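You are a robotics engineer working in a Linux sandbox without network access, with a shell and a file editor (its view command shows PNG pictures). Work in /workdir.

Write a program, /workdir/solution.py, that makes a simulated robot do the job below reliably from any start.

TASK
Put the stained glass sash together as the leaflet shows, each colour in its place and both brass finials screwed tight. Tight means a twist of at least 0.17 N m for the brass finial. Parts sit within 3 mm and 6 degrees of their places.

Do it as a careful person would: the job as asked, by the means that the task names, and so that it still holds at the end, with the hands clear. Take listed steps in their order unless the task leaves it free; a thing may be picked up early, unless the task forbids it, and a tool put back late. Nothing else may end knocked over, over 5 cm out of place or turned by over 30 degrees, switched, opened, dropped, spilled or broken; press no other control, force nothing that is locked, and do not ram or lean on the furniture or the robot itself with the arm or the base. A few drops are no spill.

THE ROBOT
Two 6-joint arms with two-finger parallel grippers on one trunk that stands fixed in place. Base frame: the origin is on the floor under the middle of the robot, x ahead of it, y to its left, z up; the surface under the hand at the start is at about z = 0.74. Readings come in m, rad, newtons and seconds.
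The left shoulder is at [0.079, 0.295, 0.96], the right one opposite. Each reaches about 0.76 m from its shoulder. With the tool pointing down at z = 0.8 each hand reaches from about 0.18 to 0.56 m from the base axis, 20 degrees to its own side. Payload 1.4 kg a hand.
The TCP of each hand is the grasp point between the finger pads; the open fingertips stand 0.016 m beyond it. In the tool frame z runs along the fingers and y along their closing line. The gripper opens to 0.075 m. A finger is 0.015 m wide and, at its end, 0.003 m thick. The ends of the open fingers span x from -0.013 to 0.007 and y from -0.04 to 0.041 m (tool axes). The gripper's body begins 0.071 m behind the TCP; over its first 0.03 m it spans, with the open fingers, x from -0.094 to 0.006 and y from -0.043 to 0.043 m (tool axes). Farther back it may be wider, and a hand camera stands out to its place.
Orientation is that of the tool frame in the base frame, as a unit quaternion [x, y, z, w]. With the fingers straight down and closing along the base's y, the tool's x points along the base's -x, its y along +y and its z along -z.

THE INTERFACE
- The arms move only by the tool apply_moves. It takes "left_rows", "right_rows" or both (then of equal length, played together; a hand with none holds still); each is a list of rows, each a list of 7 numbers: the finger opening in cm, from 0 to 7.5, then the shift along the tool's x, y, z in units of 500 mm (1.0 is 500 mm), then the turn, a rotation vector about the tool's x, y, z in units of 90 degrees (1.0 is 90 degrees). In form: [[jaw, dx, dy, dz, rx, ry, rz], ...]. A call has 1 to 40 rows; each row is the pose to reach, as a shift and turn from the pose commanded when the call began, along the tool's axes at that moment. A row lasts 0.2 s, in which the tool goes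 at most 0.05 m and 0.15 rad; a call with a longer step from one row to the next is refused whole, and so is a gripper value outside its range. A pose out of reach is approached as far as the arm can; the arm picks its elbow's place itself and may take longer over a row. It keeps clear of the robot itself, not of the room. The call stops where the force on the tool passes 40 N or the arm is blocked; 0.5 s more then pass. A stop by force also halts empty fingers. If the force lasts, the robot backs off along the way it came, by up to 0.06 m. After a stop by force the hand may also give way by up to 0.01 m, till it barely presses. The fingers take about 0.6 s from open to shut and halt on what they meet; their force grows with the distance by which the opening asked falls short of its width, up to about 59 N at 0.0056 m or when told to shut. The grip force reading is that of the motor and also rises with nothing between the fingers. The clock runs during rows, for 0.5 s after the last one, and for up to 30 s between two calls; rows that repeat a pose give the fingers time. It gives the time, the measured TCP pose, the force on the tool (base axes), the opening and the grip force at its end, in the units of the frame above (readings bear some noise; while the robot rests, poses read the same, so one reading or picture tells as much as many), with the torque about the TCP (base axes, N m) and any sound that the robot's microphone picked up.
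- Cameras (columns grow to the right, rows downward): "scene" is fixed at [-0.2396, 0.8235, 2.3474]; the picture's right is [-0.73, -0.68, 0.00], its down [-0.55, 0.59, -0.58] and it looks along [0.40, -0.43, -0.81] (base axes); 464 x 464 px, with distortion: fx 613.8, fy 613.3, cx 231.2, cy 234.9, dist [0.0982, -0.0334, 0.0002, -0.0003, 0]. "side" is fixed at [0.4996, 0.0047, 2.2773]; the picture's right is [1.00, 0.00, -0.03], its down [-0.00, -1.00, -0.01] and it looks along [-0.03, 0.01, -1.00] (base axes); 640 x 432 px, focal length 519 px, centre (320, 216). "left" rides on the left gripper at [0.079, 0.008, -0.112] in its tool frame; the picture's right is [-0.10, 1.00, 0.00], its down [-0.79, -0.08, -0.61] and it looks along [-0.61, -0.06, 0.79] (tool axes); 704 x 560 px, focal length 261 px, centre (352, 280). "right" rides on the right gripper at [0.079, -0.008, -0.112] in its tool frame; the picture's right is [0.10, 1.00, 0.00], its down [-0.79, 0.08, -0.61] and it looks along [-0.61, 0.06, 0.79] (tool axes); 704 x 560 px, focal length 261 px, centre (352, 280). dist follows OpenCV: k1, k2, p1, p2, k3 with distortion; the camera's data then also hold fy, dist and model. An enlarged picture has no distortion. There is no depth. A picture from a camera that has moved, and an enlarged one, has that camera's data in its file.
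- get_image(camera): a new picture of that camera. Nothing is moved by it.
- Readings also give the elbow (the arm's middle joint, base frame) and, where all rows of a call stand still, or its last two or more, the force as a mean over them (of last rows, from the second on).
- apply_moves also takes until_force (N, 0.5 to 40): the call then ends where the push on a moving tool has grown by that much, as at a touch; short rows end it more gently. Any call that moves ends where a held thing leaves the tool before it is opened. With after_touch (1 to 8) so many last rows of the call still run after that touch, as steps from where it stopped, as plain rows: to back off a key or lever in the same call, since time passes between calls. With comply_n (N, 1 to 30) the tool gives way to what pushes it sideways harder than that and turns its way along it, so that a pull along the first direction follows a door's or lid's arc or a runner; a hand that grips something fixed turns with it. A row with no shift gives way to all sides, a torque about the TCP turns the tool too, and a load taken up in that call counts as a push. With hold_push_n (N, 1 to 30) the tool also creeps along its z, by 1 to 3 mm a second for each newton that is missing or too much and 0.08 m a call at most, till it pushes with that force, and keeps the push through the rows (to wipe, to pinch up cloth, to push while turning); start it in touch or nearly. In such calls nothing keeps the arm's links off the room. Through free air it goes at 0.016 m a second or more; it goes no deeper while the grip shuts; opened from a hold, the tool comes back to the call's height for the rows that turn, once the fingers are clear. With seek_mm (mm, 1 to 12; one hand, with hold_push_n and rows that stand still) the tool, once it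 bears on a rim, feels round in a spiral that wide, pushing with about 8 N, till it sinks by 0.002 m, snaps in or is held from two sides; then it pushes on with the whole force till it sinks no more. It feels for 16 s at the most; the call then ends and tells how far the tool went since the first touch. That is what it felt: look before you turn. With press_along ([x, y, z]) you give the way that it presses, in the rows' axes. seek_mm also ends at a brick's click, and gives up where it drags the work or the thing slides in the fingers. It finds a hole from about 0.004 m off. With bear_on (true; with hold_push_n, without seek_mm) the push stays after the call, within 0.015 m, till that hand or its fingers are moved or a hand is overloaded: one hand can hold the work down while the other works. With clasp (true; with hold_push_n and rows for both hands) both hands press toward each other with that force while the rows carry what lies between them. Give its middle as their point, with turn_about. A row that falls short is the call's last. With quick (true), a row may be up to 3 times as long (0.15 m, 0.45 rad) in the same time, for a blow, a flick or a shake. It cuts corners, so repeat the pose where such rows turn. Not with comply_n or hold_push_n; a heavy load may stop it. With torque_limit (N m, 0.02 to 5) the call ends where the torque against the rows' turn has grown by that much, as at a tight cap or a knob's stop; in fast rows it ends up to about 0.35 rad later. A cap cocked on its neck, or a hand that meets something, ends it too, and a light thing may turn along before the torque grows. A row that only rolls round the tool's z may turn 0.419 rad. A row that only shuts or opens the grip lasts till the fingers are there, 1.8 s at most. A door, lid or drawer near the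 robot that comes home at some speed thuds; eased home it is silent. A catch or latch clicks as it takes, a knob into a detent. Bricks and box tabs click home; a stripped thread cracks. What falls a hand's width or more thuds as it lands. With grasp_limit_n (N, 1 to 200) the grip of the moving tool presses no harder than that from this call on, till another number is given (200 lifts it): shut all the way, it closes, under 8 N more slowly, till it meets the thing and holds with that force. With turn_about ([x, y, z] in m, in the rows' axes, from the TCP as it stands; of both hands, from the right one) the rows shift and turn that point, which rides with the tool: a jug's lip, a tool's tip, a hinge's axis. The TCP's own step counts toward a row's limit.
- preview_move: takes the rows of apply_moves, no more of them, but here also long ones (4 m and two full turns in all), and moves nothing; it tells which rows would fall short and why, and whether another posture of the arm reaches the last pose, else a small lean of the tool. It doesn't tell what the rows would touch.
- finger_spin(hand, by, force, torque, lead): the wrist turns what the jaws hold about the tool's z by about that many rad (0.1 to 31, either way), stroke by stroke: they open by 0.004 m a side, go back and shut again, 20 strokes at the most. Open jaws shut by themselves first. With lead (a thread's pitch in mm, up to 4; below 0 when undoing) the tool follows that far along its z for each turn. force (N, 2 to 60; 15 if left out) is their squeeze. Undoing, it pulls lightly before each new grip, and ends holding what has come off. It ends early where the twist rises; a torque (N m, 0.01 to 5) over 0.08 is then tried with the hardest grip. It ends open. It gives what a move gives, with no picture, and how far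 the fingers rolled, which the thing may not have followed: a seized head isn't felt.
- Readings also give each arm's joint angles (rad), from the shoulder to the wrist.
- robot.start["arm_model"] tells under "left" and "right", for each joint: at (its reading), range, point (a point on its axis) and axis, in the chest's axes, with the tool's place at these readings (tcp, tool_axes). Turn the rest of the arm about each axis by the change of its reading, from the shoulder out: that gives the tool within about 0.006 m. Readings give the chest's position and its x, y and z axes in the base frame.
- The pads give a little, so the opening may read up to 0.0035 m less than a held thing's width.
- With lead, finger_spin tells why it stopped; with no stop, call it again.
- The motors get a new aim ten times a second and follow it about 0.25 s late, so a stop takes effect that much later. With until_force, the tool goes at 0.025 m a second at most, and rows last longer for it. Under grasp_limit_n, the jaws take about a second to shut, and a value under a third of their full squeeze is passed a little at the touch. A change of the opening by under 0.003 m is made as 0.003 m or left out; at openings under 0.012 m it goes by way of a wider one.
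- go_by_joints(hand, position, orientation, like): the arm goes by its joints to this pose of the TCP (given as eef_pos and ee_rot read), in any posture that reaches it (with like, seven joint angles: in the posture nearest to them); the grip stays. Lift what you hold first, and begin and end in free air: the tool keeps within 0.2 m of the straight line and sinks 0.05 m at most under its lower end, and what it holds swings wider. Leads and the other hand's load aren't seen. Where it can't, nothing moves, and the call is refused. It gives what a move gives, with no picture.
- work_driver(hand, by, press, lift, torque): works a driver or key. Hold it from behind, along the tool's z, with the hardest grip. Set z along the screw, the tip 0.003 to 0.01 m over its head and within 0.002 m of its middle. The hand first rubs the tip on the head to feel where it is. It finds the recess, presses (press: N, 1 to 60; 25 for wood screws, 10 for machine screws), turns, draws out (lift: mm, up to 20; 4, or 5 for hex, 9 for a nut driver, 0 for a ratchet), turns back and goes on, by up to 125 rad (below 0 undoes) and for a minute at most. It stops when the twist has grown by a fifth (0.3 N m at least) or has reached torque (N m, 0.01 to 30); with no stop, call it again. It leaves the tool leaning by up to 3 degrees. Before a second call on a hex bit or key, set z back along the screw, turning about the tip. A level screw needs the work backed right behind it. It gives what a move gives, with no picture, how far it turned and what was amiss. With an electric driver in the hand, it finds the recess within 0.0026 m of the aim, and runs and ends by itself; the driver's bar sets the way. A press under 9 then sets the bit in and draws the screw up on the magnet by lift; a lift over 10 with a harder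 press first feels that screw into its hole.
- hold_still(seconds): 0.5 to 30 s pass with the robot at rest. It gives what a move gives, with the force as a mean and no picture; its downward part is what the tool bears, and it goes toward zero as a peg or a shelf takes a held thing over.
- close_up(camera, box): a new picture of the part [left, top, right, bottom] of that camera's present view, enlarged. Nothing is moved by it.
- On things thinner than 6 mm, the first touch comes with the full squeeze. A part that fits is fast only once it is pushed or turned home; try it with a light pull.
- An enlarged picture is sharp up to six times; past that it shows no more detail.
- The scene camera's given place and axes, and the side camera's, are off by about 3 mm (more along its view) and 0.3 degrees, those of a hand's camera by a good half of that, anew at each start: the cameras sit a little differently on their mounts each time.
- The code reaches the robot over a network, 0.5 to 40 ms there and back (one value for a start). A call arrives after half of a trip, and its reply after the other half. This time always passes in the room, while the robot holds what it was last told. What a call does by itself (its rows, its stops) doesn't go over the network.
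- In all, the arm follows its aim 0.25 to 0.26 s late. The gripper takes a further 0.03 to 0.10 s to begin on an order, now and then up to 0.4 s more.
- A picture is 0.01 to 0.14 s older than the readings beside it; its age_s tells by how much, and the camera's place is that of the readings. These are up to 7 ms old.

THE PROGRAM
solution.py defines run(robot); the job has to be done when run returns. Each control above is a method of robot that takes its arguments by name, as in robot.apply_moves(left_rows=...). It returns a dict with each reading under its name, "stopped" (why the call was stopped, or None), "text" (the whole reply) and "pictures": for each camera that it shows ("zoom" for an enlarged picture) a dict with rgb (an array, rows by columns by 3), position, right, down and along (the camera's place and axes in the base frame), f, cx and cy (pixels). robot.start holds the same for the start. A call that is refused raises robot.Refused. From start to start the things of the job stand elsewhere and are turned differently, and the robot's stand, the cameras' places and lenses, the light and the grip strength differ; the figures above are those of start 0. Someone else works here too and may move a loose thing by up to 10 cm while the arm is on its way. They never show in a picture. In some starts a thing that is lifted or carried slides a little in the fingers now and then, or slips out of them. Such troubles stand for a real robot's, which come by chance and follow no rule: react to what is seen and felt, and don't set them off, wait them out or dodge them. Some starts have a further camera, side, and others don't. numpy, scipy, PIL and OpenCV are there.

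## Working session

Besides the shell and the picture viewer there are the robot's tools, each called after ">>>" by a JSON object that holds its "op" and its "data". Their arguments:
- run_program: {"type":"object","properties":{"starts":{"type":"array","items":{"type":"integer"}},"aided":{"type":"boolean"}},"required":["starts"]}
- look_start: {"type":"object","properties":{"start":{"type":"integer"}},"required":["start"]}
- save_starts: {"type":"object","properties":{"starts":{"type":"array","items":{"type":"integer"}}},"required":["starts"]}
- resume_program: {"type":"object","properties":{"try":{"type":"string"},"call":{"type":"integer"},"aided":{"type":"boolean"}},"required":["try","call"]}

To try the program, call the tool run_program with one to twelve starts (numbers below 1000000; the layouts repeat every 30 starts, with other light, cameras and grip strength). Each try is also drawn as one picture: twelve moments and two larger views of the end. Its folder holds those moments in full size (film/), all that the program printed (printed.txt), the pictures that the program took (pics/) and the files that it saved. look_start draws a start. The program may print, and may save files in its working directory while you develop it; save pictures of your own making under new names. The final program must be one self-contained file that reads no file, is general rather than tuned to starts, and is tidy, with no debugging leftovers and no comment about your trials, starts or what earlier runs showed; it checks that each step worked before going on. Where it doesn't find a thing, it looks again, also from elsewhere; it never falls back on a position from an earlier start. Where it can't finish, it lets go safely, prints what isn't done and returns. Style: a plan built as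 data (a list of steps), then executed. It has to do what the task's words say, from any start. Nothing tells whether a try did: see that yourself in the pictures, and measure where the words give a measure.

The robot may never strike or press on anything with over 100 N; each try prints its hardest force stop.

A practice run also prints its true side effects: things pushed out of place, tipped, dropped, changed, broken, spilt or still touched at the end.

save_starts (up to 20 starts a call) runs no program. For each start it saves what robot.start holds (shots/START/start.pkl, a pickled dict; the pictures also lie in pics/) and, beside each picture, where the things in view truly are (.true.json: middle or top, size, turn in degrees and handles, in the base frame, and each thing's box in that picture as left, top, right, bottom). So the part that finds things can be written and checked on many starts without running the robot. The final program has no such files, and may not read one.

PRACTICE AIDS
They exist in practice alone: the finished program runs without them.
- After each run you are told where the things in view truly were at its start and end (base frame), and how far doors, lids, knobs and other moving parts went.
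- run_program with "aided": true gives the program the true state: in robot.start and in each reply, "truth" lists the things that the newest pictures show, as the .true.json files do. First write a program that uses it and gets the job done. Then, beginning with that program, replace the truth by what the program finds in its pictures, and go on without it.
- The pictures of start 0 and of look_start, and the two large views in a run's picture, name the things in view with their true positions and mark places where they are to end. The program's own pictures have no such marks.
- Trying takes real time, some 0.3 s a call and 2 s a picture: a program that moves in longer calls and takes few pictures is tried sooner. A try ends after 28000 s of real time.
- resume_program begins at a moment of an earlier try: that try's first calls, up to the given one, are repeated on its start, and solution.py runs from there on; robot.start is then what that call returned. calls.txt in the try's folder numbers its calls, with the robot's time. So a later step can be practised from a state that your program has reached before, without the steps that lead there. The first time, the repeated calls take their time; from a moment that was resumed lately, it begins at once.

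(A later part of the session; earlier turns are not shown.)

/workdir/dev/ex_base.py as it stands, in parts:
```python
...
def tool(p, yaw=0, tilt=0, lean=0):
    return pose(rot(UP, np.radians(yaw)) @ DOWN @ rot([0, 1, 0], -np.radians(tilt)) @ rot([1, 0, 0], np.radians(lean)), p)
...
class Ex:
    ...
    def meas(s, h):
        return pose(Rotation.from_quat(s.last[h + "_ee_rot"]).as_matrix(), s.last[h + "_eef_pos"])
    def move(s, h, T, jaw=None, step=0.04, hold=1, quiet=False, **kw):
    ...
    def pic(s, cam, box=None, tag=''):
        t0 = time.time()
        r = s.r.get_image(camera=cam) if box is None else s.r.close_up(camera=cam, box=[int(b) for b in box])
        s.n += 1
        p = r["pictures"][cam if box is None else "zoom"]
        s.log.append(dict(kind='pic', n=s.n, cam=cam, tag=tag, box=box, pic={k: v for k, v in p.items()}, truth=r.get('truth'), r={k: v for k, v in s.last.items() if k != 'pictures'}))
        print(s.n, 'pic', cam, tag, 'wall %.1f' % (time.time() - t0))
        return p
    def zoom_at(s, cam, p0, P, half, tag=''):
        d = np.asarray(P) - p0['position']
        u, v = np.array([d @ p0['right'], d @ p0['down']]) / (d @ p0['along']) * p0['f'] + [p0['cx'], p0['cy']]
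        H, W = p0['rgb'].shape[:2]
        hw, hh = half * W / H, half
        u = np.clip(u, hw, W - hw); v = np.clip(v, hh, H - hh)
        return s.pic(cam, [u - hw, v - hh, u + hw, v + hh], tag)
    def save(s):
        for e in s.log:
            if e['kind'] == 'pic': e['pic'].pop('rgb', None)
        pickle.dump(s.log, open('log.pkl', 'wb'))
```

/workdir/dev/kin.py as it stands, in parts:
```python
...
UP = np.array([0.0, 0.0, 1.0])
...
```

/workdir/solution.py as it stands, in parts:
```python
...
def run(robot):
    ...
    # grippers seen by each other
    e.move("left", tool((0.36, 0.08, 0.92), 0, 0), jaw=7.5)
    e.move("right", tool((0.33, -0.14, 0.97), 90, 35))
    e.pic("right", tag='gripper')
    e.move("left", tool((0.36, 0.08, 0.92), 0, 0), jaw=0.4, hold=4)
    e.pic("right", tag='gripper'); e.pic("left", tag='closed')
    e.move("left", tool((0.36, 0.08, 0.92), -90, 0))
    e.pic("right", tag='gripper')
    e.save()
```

```bash
cd /workdir; ls runs/005_start0 runs/005_start0/pics | tr '\n' ' '; grep -v -E '^(right|left|chest)' runs/005_start0/printed.txt | cut -c1-150 | head -46
```

```text
runs/005_start0: calls.txt film film.png log.pkl pics printed.txt solution.py  runs/005_start0/pics: 000_left.json 000_left.png 000_right.json 000_right.png 000_scene.json 000_scene.png 000_side.json 000_side.png 003_left.json 003_left.png 004_zoom.json 004_zoom.png 007_left.json 007_left.png 008_zoom.json 008_zoom.png 010_left.json 010_left.png 011_zoom.json 011_zoom.png 013_left.json 013_left.png 014_zoom.json 014_zoom.png 017_left.json 017_left.png 018_zoom.json 018_zoom.png 019_zoom.json 019_zoom.png 022_left.json 022_left.png 023_zoom.json 023_zoom.png 026_left.json 026_left.png 065_right.json 065_right.png 067_right.json 067_right.png 068_left.json 068_left.png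 071_right.json 071_right.png 1 right t 2.4 stop None err mm [-3.5  1.5 -1.2] deg [-0.1063  0.7167 -0.0359] F [-3.3, 2.0, -2.8] w 0.075 [] ik True wall 1.7
t: 2.4
dict_keys(['stopped', 'text', 't', 'left_eef_pos', 'left_ee_rot', 'left_wrist_force', 'left_wrist_torque', 'left_grip_width', 'left_gripper_force', 'l
2 left t 4.1 stop None err mm [-4.   1.8  1.4] deg [-0.0673  0.6493  0.7783] F [0.4, 0.7, 0.3] w 0.075 [] ik True wall 1.3
3 pic left frame wall 0.9
4 pic left far stile wall 0.6
5 left t 5.7 stop None err mm [ 2.2 -0.2  7.5] deg [-0.7326 -0.4678 -0.1476] F [0.2, 0.1, 2.2] w 0.075 [] ik True wall 1.2
6 pic left frame wall 0.8
7 pic left mortise wall 0.6
8 left t 7.3 stop None err mm [-1.9 -0.1 -8.8] deg [0.6796 0.8316 0.3754] F [-0.2, 0.8, -2.2] w 0.075 [] ik True wall 1.2
9 pic left frame wall 0.7
10 pic left stile wall 0.6
11 left t 10.1 stop None err mm [-3.4 -0.7  2.2] deg [-0.0327 -0.8657  1.4917] F [0.9, -0.3, 1.4] w 0.075 [] ik True wall 1.9
12 pic left frame wall 0.9
13 pic left stile wall 0.6
14 left t 11.4 stop None err mm [ 1.1  1.1 -6.4] deg [ 0.3913 -0.0133  1.4817] F [6.1, -0.8, 1.6] w 0.075 [] ik True wall 1.1
15 pic left frame wall 1.1
16 pic left mortise wall 0.7
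17 pic left far stile wall 0.7
18 left t 14.3 stop None err mm [-1.6 -4.2 -5.3] deg [-0.6579 -0.2877  0.6069] F [2.5, 0.5, 1.6] w 0.075 [] ik True wall 1.8
19 left t 15.6 stop None err mm [-7.9  1.2  0.2] deg [-0.4065  0.1816  1.3329] F [-4.6, 1.8, -0.7] w 0.075 [] ik True wall 1.0
20 pic left rack wall 0.8
21 pic left rack wall 0.7
22 left t 18.4 stop None err mm [-5.2 -0.3  2.1] deg [ 0.2763 -0.9112  1.4949] F [-10.1, -1.4, -1.0] w 0.075 [] ik True wall 2.3
23 pic left rack wall 0.9
24 left t 20.3 stop None err mm [ 0.4 -3.6 -5.4] deg [-0.8717 -0.5969  1.3994] F [3.6, -0.3, 0.8] w 0.075 [] ik True wall 1.6
25 left t 21.0 stop None err mm [-1.3 -3.3 -5.5] deg [-0.9528 -0.4565  1.3994] F [2.3, -0.2, 0.2] w 0.075 [] ik True wall 0.7
26 left t 21.8 stop None err mm [-2.3 -3.3 -5.5] deg [-0.8421 -0.4862  1.3994] F [-0.4, 0.4, -1.0] w 0.075 [] ik True wall 0.7
27 left t 22.5 stop None err mm [-4.4 -3.2 -5.1] deg [-0.7828 -0.2648  1.3994] F [-1.7, 0.9, -0.5] w 0.075 [] ik True wall 0.6
28 left t 23.2 stop None err mm [-5.3 -3.4 -5.1] deg [-0.7828 -0.2648  1.3994] F [-2.2, 1.4, -2.3] w 0.075 [] ik True wall 0.6
29 left t 23.9 stop None err mm [-5.1 -3.8 -4.3] deg [-0.9231 -0.3458  1.3994] F [-3.5, 1.1, -0.7] w 0.075 [] ik True wall 0.6
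30 left t 24.7 stop None err mm [-4.5 -3.8 -4.1] deg [-0.9231 -0.3458  1.3994] F [-3.4, 0.8, -1.8] w 0.075 [] ik True wall 1.0
31 left t 25.4 stop None err mm [-3.4 -3.9 -4. ] deg [-0.9231 -0.3458  1.3994] F [3.2, 0.4, 0.2] w 0.075 [] ik True wall 0.6
32 left t 26.1 stop None err mm [-2.5 -3.8 -4.1] deg [-0.9229 -0.3457  1.2884] F [-1.4, 0.0, -0.2] w 0.075 [] ik True wall 0.6
33 left t 26.8 stop None err mm [-1.4 -3.9 -4.1] deg [-0.9229 -0.3457  1.2884] F [1.3, 0.1, 0.2] w 0.075 [] ik True wall 0.6
34 left t 27.6 stop None err mm [-0.9 -3.4 -4.6] deg [-0.8122 -0.3754  1.2884] F [2.5, -0.1, 1.1] w 0.075 [] ik True wall 0.6
35 left t 28.3 stop None err mm [-1.  -4.4 -4.6] deg [-0.8122 -0.3754  1.2884] F [3.5, 0.3, 1.0] w 0.075 [] ik True wall 0.6
36 left t 29.0 stop None err mm [-1.3 -4.9 -4.9] deg [-0.7828 -0.2648  1.3994] F [3.9, -1.0, 1.3] w 0.075 [] ik True wall 0.5
37 left t 29.7 stop None err mm [-2.2 -5.2 -5.1] deg [-0.7236 -0.0434  1.5105] F [1.8, -0.4, 0.7] w 0.075 [] ik True wall 0.7
38 left t 30.4 stop None err mm [-3.3 -5.8 -5.6] deg [-0.8047  0.0969  1.5105] F [4.8, -0.9, 0.4] w 0.075 [] ik True wall 0.5
39 left t 31.2 stop None err mm [-3.2 -6.4 -5.6] deg [-0.8049  0.097   1.6216] F [2.4, -1.3, 0.3] w 0.075 [] ik True wall 0.5
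40 left t 31.9 stop None err mm [-3.3 -5.9 -5.6] deg [-0.8047  0.0969  1.5105] F [1.3, -0.3, 0.3] w 0.075 [] ik True wall 0.5
41 left t 32.6 stop None err mm [-3.4 -5.1 -5.6] deg [-0.8047  0.0969  1.5105] F [2.1, -1.0, 0.7] w 0.075 [] ik True wall 0.5
42 left t 33.4 stop None err mm [-3.4 -4.5 -5.4] deg [-0.8045  0.0969  1.3994] F [1.8, -0.7, -0.2] w 0.075 [] ik True wall 0.6
43 left t 34.1 stop None err mm [-3.5 -3.8 -5.4] deg [-0.8043  0.0969  1.2884] F [1.9, 0.5, -0.6] w 0.075 [] ik True wall 0.7
44 left t 34.8 stop None err mm [-3.6 -3.2 -5.4] deg [-0.8045  0.0969  1.3994] F [1.6, 0.4, -0.7] w 0.075 [] ik True wall 0.9
```

```bash
cd /workdir; cat > scratch/mo.py <<'E'
import sys,cv2,numpy as np
# usage: mo.py out cols scale files...
out,cols,sc=sys.argv[1],int(sys.argv[2]),float(sys.argv[3])
ims=[]
for f in sys.argv[4:]:
    rot=f.endswith(':r'); f=f[:-2] if rot else f
    im=cv2.imread(f)
    if rot: im=im[::-1,::-1].copy()
    im=cv2.resize(im,None,fx=sc,fy=sc,interpolation=cv2.INTER_AREA if sc<1 else cv2.INTER_CUBIC)
    cv2.putText(im,f.split('/')[-1][:-4],(3,14),0,0.5,(0,255,255),1); ims.append(im)
H=max(i.shape[0] for i in ims);W=max(i.shape[1] for i in ims)
ims=[cv2.copyMakeBorder(i,0,H-i.shape[0],0,W-i.shape[1],0) for i in ims]
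while len(ims)%cols: ims.append(ims[0]*0)
cv2.imwrite(out,np.vstack([np.hstack(ims[i:i+cols]) for i in range(0,len(ims),cols)]))
E
P=runs/005_start0/pics; python3 scratch/mo.py scratch/a.png 2 1 $P/007_left.png $P/008_zoom.png $P/013_left.png $P/014_zoom.png;  python3 scratch/mo.py scratch/b.png 2 1 $P/065_right.png $P/071_right.png $P/068_left.png $P/023_zoom.png
```

```text
(no output)
```

View /workdir/scratch/a.png

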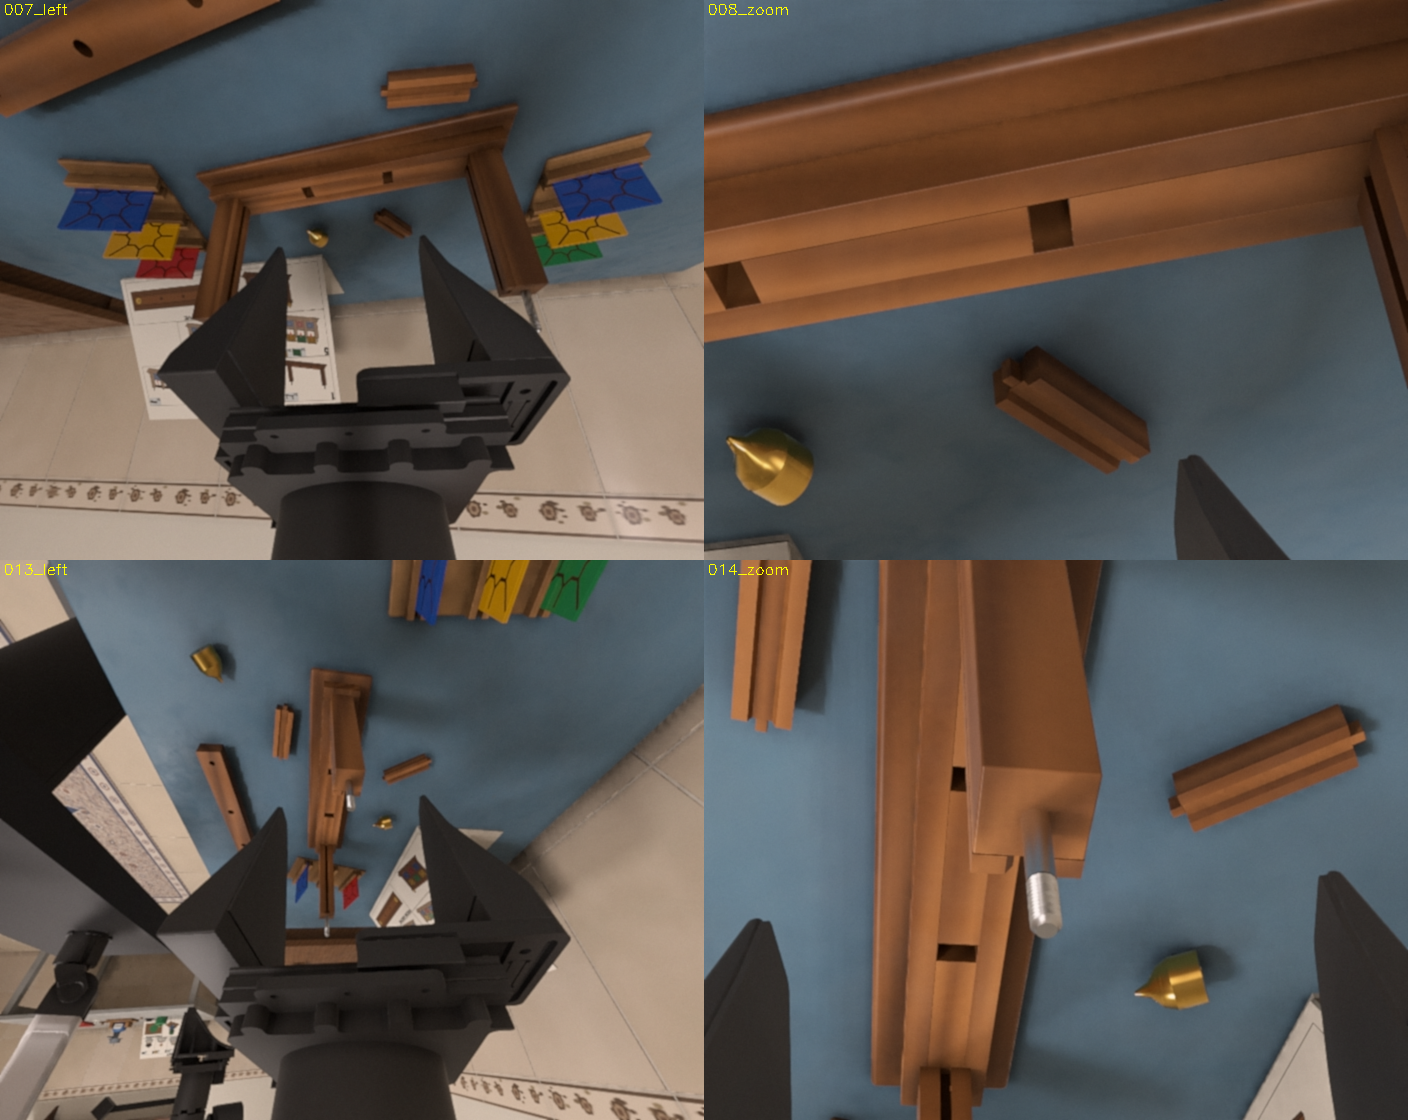

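View /workdir/scratch/b.png

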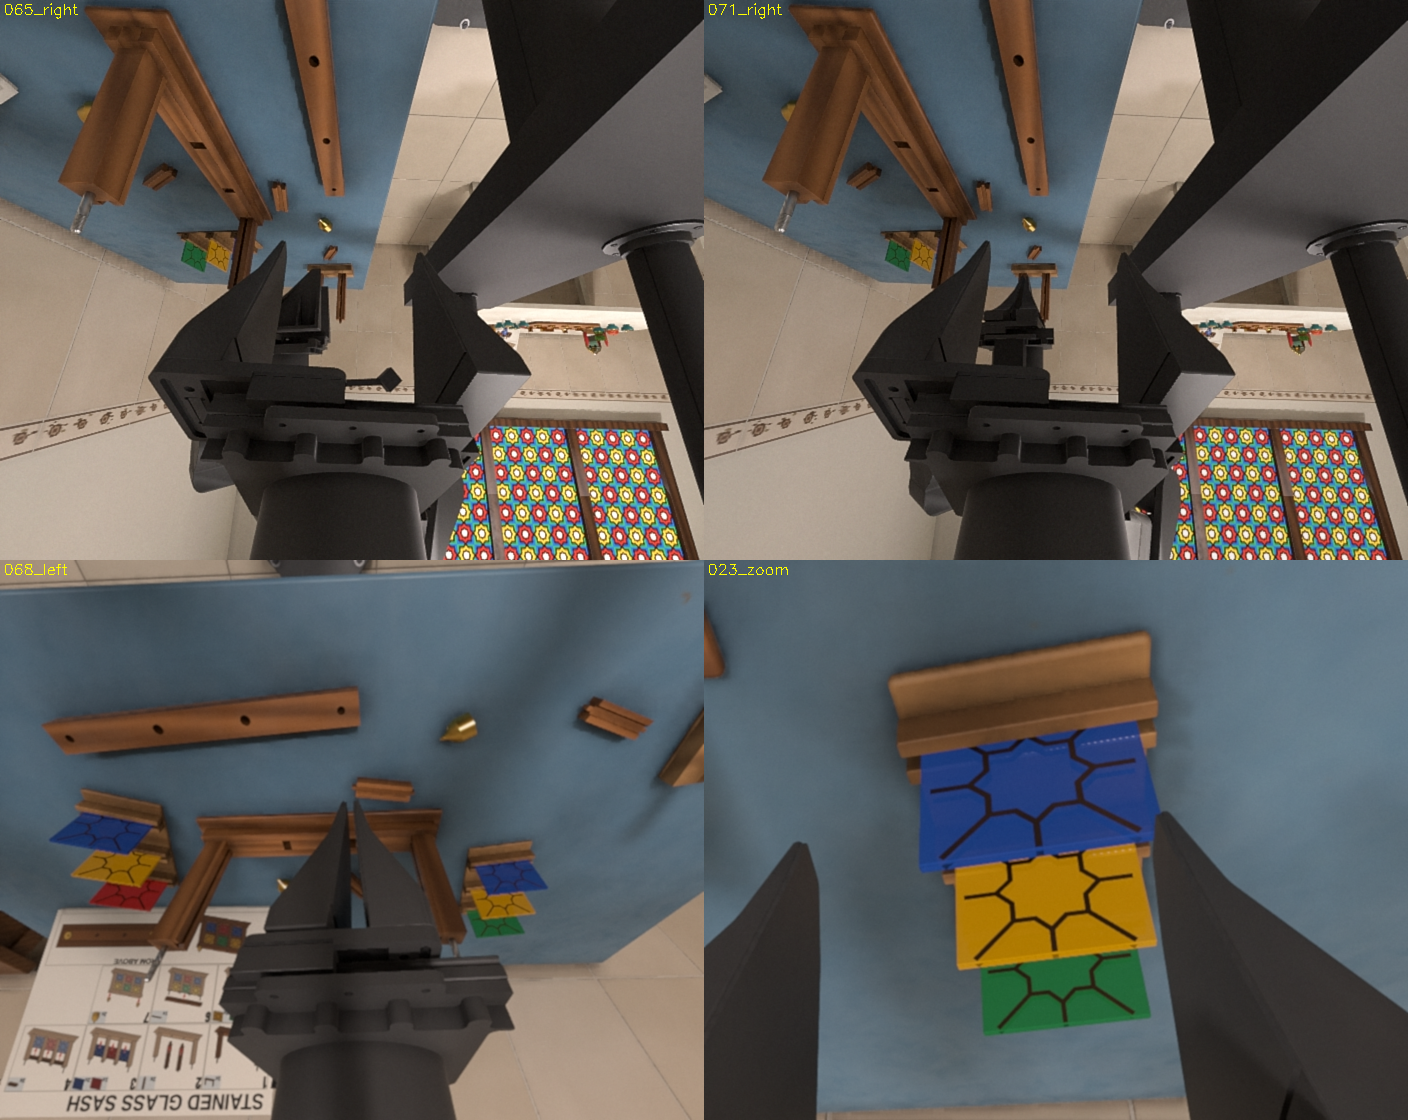

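```bash
cd /workdir; cat >> dev/ex_base.py <<'E'
    def servo(s, h, T, jaw=None, n=2):
        s.move(h, T, jaw, quiet=True)
        for i in range(n):
            M = s.meas(h); C = s.cmd[h].copy()
            C[:3, 3] += T[:3, 3] - M[:3, 3]; C[:3, :3] = T[:3, :3] @ M[:3, :3].T @ C[:3, :3]
            s.move(h, C, quiet=i < n - 1)
    def rel(s, h, d, **kw):
        C = s.cmd[h].copy(); C[:3, 3] += d
        return s.move(h, C, **kw)
    def grip(s, h, jaw, **kw):
        return s.move(h, s.cmd[h], jaw, hold=2, **kw)
    def look(s, h, P, half, tag=''):
        p0 = s.pic(h, tag=tag); s.zoom_at(h, p0, P, half, tag); return p0
E
cat > dev/ex2.py <<'E'
def run(robot):
    e = Ex(robot)
    # gripper outline: left low over the table, right looks at it
    e.move("right", tool((0.30, -0.20, 1.0), 90, 10))
    e.move("left", tool((0.36, 0.20, 0.95), 0, 0), jaw=0)
    e.move("left", tool((0.36, 0.03, 0.86), 0, 0))
    e.move("right", tool((0.38, -0.24, 0.98), 80, 30), jaw=7.5)
    e.look("right", (0.39, 0.03, 0.91), 100, 'side')
    e.move("right", tool((0.30, -0.26, 0.90), 70, 35))
    e.look("right", (0.39, 0.03, 0.91), 100, 'side')
    e.move("left", tool((0.36, 0.03, 0.86), -90, 0), jaw=2.0)
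    e.look("right", (0.36, 0.03, 0.91), 100, 'front')
    e.move("left", tool((0.36, 0.03, 0.86), -90, 0), jaw=7.5, hold=3)
    e.look("right", (0.36, 0.03, 0.91), 100, 'front')
    e.move("left", tool((0.33, 0.25, 0.97), 0, 0))
    # upright
    e.move("left", tool((0.31, 0.45, 0.97), 8, 25), jaw=5)
    e.look("left", (0.339, 0.453, 0.86), 110, 'upright')
    e.servo("left", tool((0.339, 0.453, 0.94), 8, 25))
    e.servo("left", tool((0.339, 0.453, 0.875), 8, 25))
    e.look("left", (0.339, 0.453, 0.83), 130, 'upright')
    e.grip("left", 0)
    e.look("left", (0.339, 0.453, 0.83), 130, 'upright held')
    e.rel("left", (0, 0, 0.06), step=0.015)
    e.look("left", (0.339, 0.453, 0.77), 60, 'block')
    e.move("left", tool((0.35, 0.25, 0.97), 0, 25))
    e.move("right", tool((0.33, -0.16, 0.84), 90, 25))
    e.move("left", tool((0.35, 0.05, 0.97), 0, 25))
    e.look("left", (0.35, 0.05, 0.9), 130, 'held')
    e.look("right", (0.35, 0.05, 0.85), 50, 'tenon')
    e.move("left", tool((0.35, 0.05, 0.97), -60, 25))
    e.look("right", (0.35, 0.05, 0.85), 50, 'tenon')
    e.move("left", tool((0.35, 0.25, 0.97), 0, 25))
    # cross bar with right hand
    e.move("right", tool((0.36, -0.12, 0.88), 0, 10))
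    e.look("right", (0.359, -0.12, 0.76), 80, 'rail')
    e.move("right", tool((0.39, -0.20, 0.84), 0, -10))
    e.look("right", (0.368, -0.21, 0.76), 60, 'rail end')
    e.move("right", tool((0.38, -0.12, 0.88), 90, 10))
    e.move("right", tool((0.42, 0.02, 0.84), 90, 30))
    e.look("right", (0.444, 0.11, 0.75), 50, 'cross bar end')
    e.move("right", tool((0.38, 0.08, 0.82), 70, 30))
    e.look("right", (0.377, 0.179, 0.75), 50, 'finial')
    e.move("right", tool((0.38, -0.12, 0.98), 90, 10))
    e.move("right", tool((0.50, -0.02, 0.95), 90, 25))
    e.look("right", (0.514, 0.15, 0.90), 60, 'stile groove')
    p0 = e.pic("right"); e.zoom_at("right", p0, (0.514, 0.09, 0.77), 60, 'mortise')
    e.move("right", tool((0.36, -0.25, 0.98), 20, 10))
    e.move("right", tool((0.50, -0.30, 0.88), 72, 25))
    e.look("right", (0.527, -0.241, 0.77), 150, 'rack')
    e.save()
E
cat dev/kin.py dev/ex_base.py dev/ex2.py > solution.py; sed -i 's/^    e.save()/    e.save(); print("\\n"*1500)/' solution.py
```

```text
(no output)
```

>>> {"op": "run_program", "data": {"starts": [0], "aided": true}}

```text
start 0: the program ran to its end; ended at 59 s after 67 calls; force stops 0; side effects: or mullion is still touched; picture: runs/006_start0/film.png
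truly, at the start (base frame, m): sash frame middle [0.514, 0.026, 0.837], turned -90.0 degrees; upright bar middle [0.339, 0.453, 0.828], turned -82.0 degrees; upright bar middle [0.408, 0.463, 0.828], turned -82.0 degrees; blue pane middle [0.57, 0.29, 0.778], turned -81.0 degrees; red pane middle [0.584, -0.26, 0.778], turned -108.0 degrees; blue pane middle [0.47, -0.223, 0.778], turned -108.0 degrees; yellow pane middle [0.527, -0.241, 0.778], turned -108.0 degrees; green pane middle [0.689, 0.308, 0.778], turned -81.0 degrees; yellow pane middle [0.629, 0.299, 0.778], turned -81.0 degrees; cross bar middle [0.371, 0.339, 0.747], turned -109.0 degrees; cross bar middle [0.444, 0.11, 0.747], turned -98.0 degrees; cross bar middle [0.625, 0.071, 0.747], turned 34.0 degrees; head rail middle [0.359, -0.072, 0.75], turned 94.0 degrees; brass finial middle [0.377, 0.179, 0.752], turned -73.0 degrees; brass finial middle [0.615, -0.045, 0.752], turned -154.0 degrees; mullion block middle [0.374, 0.458, 0.751], turned -82.0 degrees
truly, at the end (base frame, m): sash frame middle [0.514, 0.026, 0.837], turned -90.0 degrees; upright bar middle [0.356, 0.247, 0.926], turned -88.0 degrees; upright bar middle [0.405, 0.464, 0.828], turned -84.0 degrees; blue pane middle [0.57, 0.29, 0.778], turned -81.0 degrees; red pane middle [0.584, -0.26, 0.778], turned -108.0 degrees; blue pane middle [0.47, -0.223, 0.778], turned -108.0 degrees; yellow pane middle [0.527, -0.241, 0.778], turned -108.0 degrees; green pane middle [0.689, 0.308, 0.778], turned -81.0 degrees; yellow pane middle [0.629, 0.299, 0.778], turned -81.0 degrees; cross bar middle [0.371, 0.339, 0.747], turned -109.0 degrees; cross bar middle [0.444, 0.11, 0.747], turned -98.0 degrees; cross bar middle [0.625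, 0.071, 0.747], turned 34.0 degrees; head rail middle [0.359, -0.072, 0.75], turned 94.0 degrees; brass finial middle [0.377, 0.179, 0.752], turned -73.0 degrees; brass finial middle [0.615, -0.045, 0.752], turned -154.0 degrees; pane rack middle [0.527, -0.241, 0.75], turned -108.0 degrees
1985] F [-3.1, -3.4, -0.1] w 0.075 [] ik True wall 2.1
53 pic right cross bar end wall 0.6
54 pic right cross bar end wall 0.6
55 right t 50.2 stop None err mm [1.5 2.1 8.2] deg [ 1.1565 -0.3867  0.2259] F [-0.1, -0.7, 1.1] w 0.075 [] ik True wall 1.6
56 pic right finial wall 0.7
57 pic right finial wall 0.8
58 right t 52.4 stop None err mm [-2.6  1.8 -8.7] deg [-0.1834  1.2461 -0.2977] F [-1.0, 0.7, -0.7] w 0.075 [] ik True wall 2.2
59 right t 53.7 stop None err mm [-7.7 -7.7  8.9] deg [-0.8388 -1.16   -0.0082] F [-3.2, -1.5, -0.2] w 0.075 [] ik False wall 1.4
60 pic right stile groove wall 0.6
61 pic right stile groove wall 0.5
62 pic right  wall 0.5
63 pic right mortise wall 0.5
64 right t 56.5 stop None err mm [-4.6 -2.   3.1] deg [-0.0924 -0.5101  0.5661] F [2.8, 0.6, 1.7] w 0.075 [] ik True wall 3.2
65 right t 58.9 stop None err mm [-9.7 -7.2  6. ] deg [-1.26   -0.4505 -0.1524] F [-6.9, 0.9, -1.3] w 0.075 [] ik True wall 2.7
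66 pic right rack wall 0.8
67 pic right rack wall 0.6
```

```bash
cd /workdir; P=runs/006_start0/pics; ls $P/*.png | xargs -n1 basename | tr '\n' ' '; Z=($(ls $P/*zoom.png)); python3 scratch/mo.py scratch/a.png 2 1 ${Z[0]}:r ${Z[1]}:r ${Z[2]}:r ${Z[3]}:r; python3 scratch/mo.py scratch/b.png 3 0.7 ${Z[4]} ${Z[6]} ${Z[7]} ${Z[8]} ${Z[9]}:r ${Z[10]}:r ; python3 scratch/mo.py scratch/c.png 3 0.7 ${Z[12]}:r ${Z[13]}:r ${Z[14]}:r ${Z[15]}:r ${Z[16]}:r ${Z[17]}:r
```

```text
000_left.png 000_right.png 000_scene.png 000_side.png 006_right.png 007_zoom.png 009_right.png 010_zoom.png 013_right.png 014_zoom.png 016_right.png 017_zoom.png 021_left.png 022_zoom.png 030_left.png 031_zoom.png 033_left.png 034_zoom.png 037_left.png 038_zoom.png 043_left.png 044_zoom.png 045_right.png 046_zoom.png 048_right.png 049_zoom.png 053_right.png 054_zoom.png 056_right.png 057_zoom.png 061_right.png 062_zoom.png 064_right.png 065_zoom.png 069_right.png 070_zoom.png 071_right.png 072_zoom.png 076_right.png 077_zoom.png 
```

View /workdir/scratch/a.png

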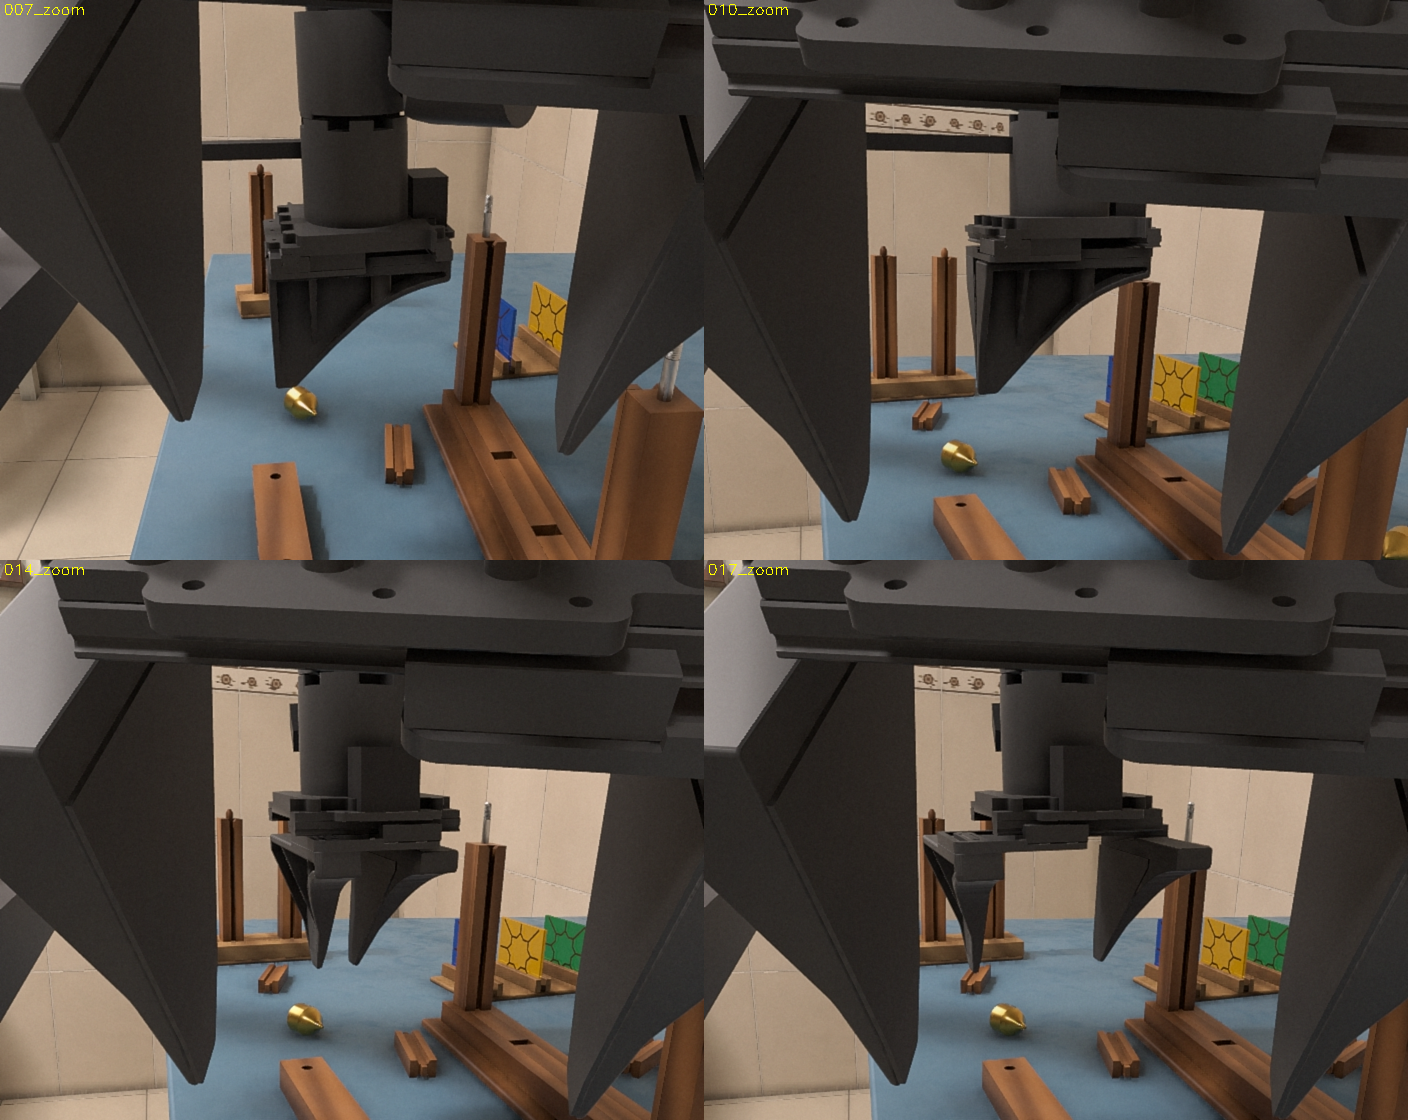

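View /workdir/scratch/b.png

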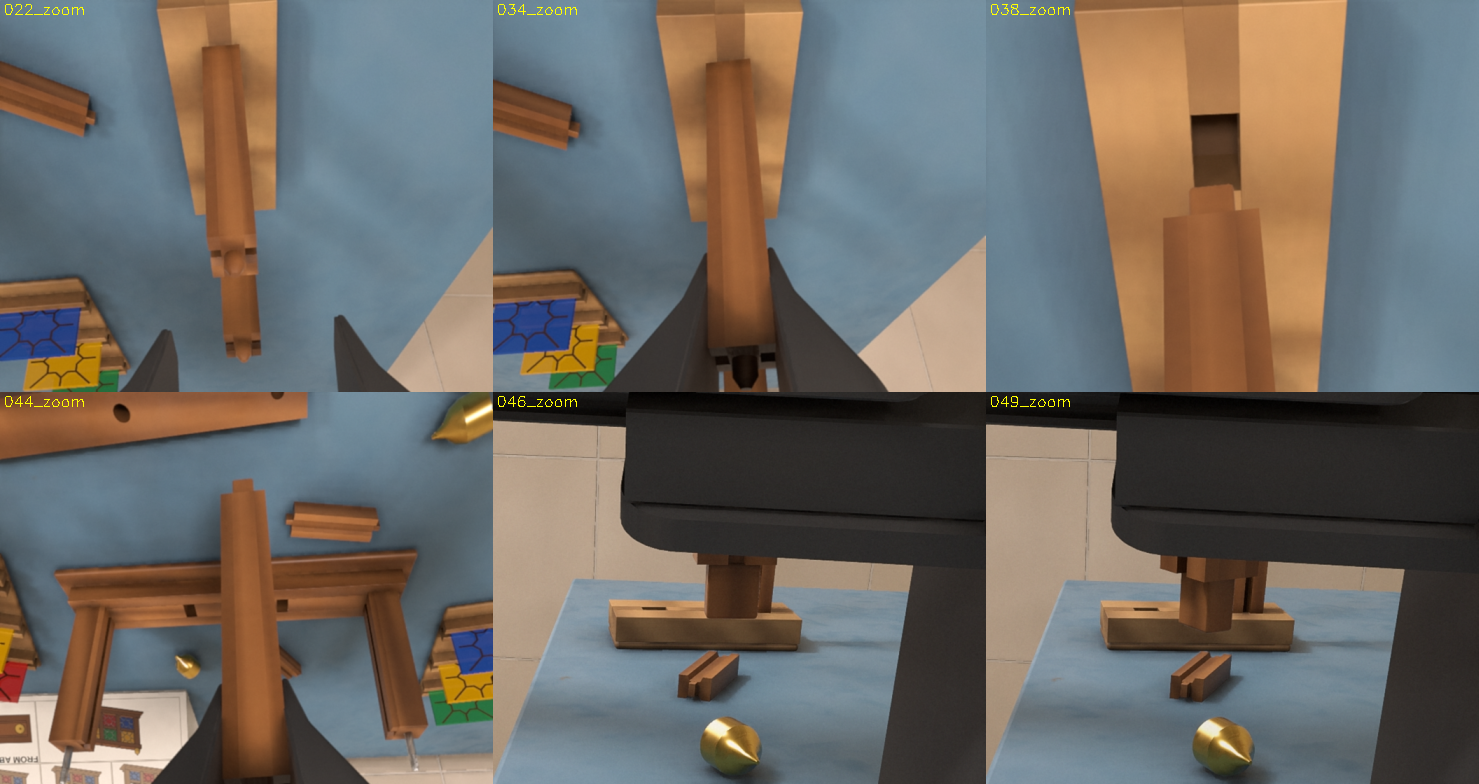

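View /workdir/scratch/c.png

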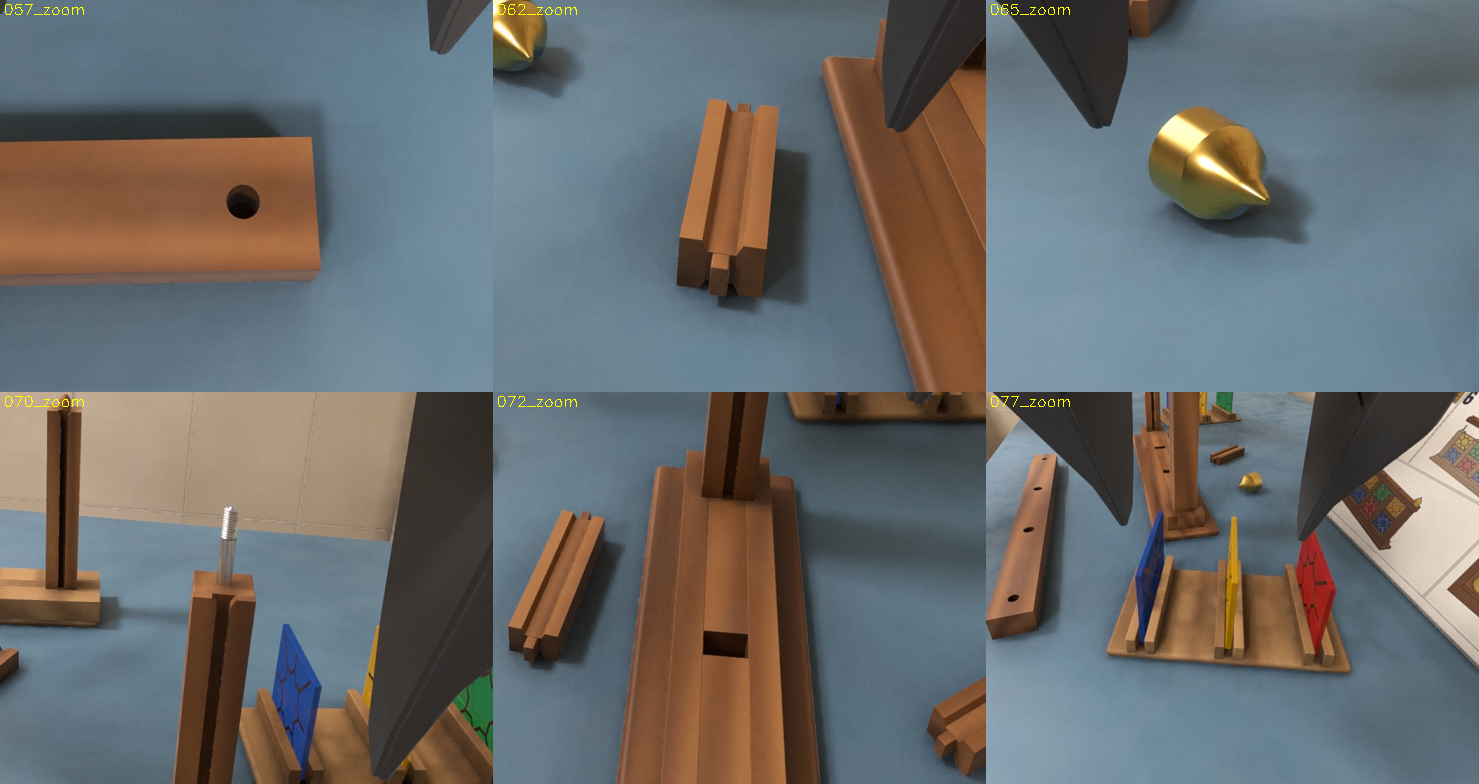

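```bash
cd /workdir
cat > dev/geom.py <<'E'
import cv2
from scipy.spatial import ConvexHull

def unit(v):
    return v / np.maximum(np.linalg.norm(v, axis=-1, keepdims=True), 1e-12)

def apply(T, P):
    return np.asarray(P) @ T[:3, :3].T + T[:3, 3]

def box(x, y, z):
    return np.array([[a, b, c] for a in x for b in y for c in z], float)

def pm(width, middle=0.0):
    return (middle - width / 2, middle + width / 2)

def lathe(profile, x=0.0, n=20):
    a = np.arange(n) * 2 * np.pi / n
    return np.array([[x + r * np.cos(t), r * np.sin(t), z] for r, z in profile for t in a])

class Shape:
    """A union of convex solids, with points sampled along the edges that can show in a picture."""

    def __init__(self, solids, holes=(), spacing=0.002):
        self.solids = [np.asarray(v, float) for v, _ in solids]
        hulls = [ConvexHull(v) for v in self.solids]
        planes = [h.equations[np.unique(np.round(h.equations, 6) + 0.0, axis=0, return_index=True)[1]] for h in hulls]
        self.planes = np.vstack(planes)
        self.first_plane = np.cumsum([0] + [len(p) for p in planes[:-1]])
        self.corners = np.vstack(self.solids)
        rows, self.source = [], []
        for k, (hull, (_, material)) in enumerate(zip(hulls, solids)):
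            for f, (face, beside) in enumerate(zip(hull.simplices, hull.neighbors)):
                for c, g in enumerate(beside):
                    n1, n2 = hull.equations[f, :3], hull.equations[g, :3]
                    if g > f and n1 @ n2 < 0.99999:
                        i, j = np.delete(face, c)
                        a, b = hull.points[i], hull.points[j]
                        count = max(1, int(np.linalg.norm(b - a) / spacing))
                        for t in (np.arange(count) + 0.5) / count:
                            rows.append([*(a + t * (b - a)), *unit(b - a), *n1, *n2, material, n1 @ n2 > 0.9])
                            self.source.append((k, i, j, t))
        rows = np.array(rows)
        keep = self._is_crease(rows[:, :3], rows[:, 3:6], rows[:, 6:9])
        self.source = [s for s, k in zip(self.source, keep) if k]
        rows = list(rows[keep])
        for outline in holes:
            for a, b in zip(outline, np.roll(outline, -1, axis=0)):
                count = max(1, int(2 * np.linalg.norm(b - a) / spacing))
                for t in (np.arange(count) + 0.5) / count:
                    rows.append([*(a + t * (b - a)), *unit(b - a), *UP, *np.cross(unit(b - a), UP), HOLE, False])
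        rows = np.array(rows)
        self.points, self.tangents, self.n1, self.n2 = (rows[:, i:i + 3] for i in (0, 3, 6, 9))
        self.material, self.rounded = rows[:, 12].astype(int), rows[:, 13] > 0

    def depth(self, P):
        """How far each point lies outside the shape (below zero: inside)."""
        d = P @ self.planes[:, :3].T + self.planes[:, 3]
        return np.maximum.reduceat(d, self.first_plane, axis=1).min(axis=1)

    def _is_crease(self, P, T, N):
        B = np.cross(T, N)
        ring = np.array([self.depth(P + 2e-4 * (np.cos(a) * N + np.sin(a) * B)) < 0
                         for a in (np.arange(24) + 0.5) * np.pi / 12]).sum(axis=0)
        return (ring != 12) & (ring < 22) | (ring == 12) & (self.depth(P + 2e-4 * unit(B - 0.01 * N)) > 0) & (self.depth(P - 2e-4 * unit(B + 0.01 * N)) < 0) & False

    def hits(self, origin, rays):
        """Where each ray from origin first enters the shape, in units of the ray's length (inf: never)."""
        height = self.planes[:, :3] @ origin + self.planes[:, 3]
        slope = rays @ self.planes[:, :3].T
        t = -height / np.where(np.abs(slope) < 1e-12, 1e-12, slope)
        enter = np.maximum.reduceat(np.where(slope < 0, t, -np.inf), self.first_plane, axis=1)
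        leave = np.minimum.reduceat(np.where(slope >= 0, t, np.inf), self.first_plane, axis=1)
        return np.where((enter < leave) & (leave > 0), enter, np.inf).min(axis=1)

WOOD, PALE, STEEL, BRASS, RED, GREEN, BLUE, YELLOW, DARK, HOLE = range(10)
E
cat > scratch/crop.py <<'E'
import sys,cv2,numpy as np
# crop.py out file x0 y0 x1 y1 scale  (grid ticks in source px)
out=sys.argv[1]; a=sys.argv[2:]; ims=[]
while a:
    f,x0,y0,x1,y1,s=a[0],*map(int,a[1:5]),float(a[5]); a=a[6:]
    im=cv2.imread(f)[y0:y1,x0:x1]; im=(255*(im/255.)**0.75).astype(np.uint8); im=cv2.resize(im,None,fx=s,fy=s,interpolation=cv2.INTER_CUBIC)
    st=20 if s>=2 else 50
    for x in range((x0//st+1)*st,x1,st):
        u=int((x-x0+.5)*s); cv2.line(im,(u,0),(u,6),(0,255,255)); cv2.putText(im,str(x),(u-12,18),0,0.35,(0,255,255))
    for y in range((y0//st+1)*st,y1,st):
        v=int((y-y0+.5)*s); cv2.line(im,(0,v),(6,v),(0,255,255)); cv2.putText(im,str(y),(8,v+4),0,0.35,(0,255,255))
    ims.append(im)
H=max(i.shape[0] for i in ims)
cv2.imwrite(out,np.hstack([cv2.copyMakeBorder(i,0,H-i.shape[0],0,4,0) for i in ims]))
E
python3 scratch/crop.py scratch/a.png runs/006_start0/pics/070_zoom.png 310 220 450 420 3 runs/006_start0/pics/062_zoom.png 300 120 450 390 2.4 runs/006_start0/pics/046_zoom.png 290 220 420 350 3 runs/006_start0/pics/049_zoom.png 320 200 470 350 3; cat runs/004_start0/pics/003_zoom.json
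```

```text
{"position": [0.4996, 0.0047, 2.2773], "right": [0.9997, 0.0, -0.0262], "down": [-0.0002, -1.0, -0.0093], "along": [-0.0262, 0.0093, -0.9996], "f": 1725.2, "cx": 253.5, "cy": 219.3, "age_s": 0.053}
```

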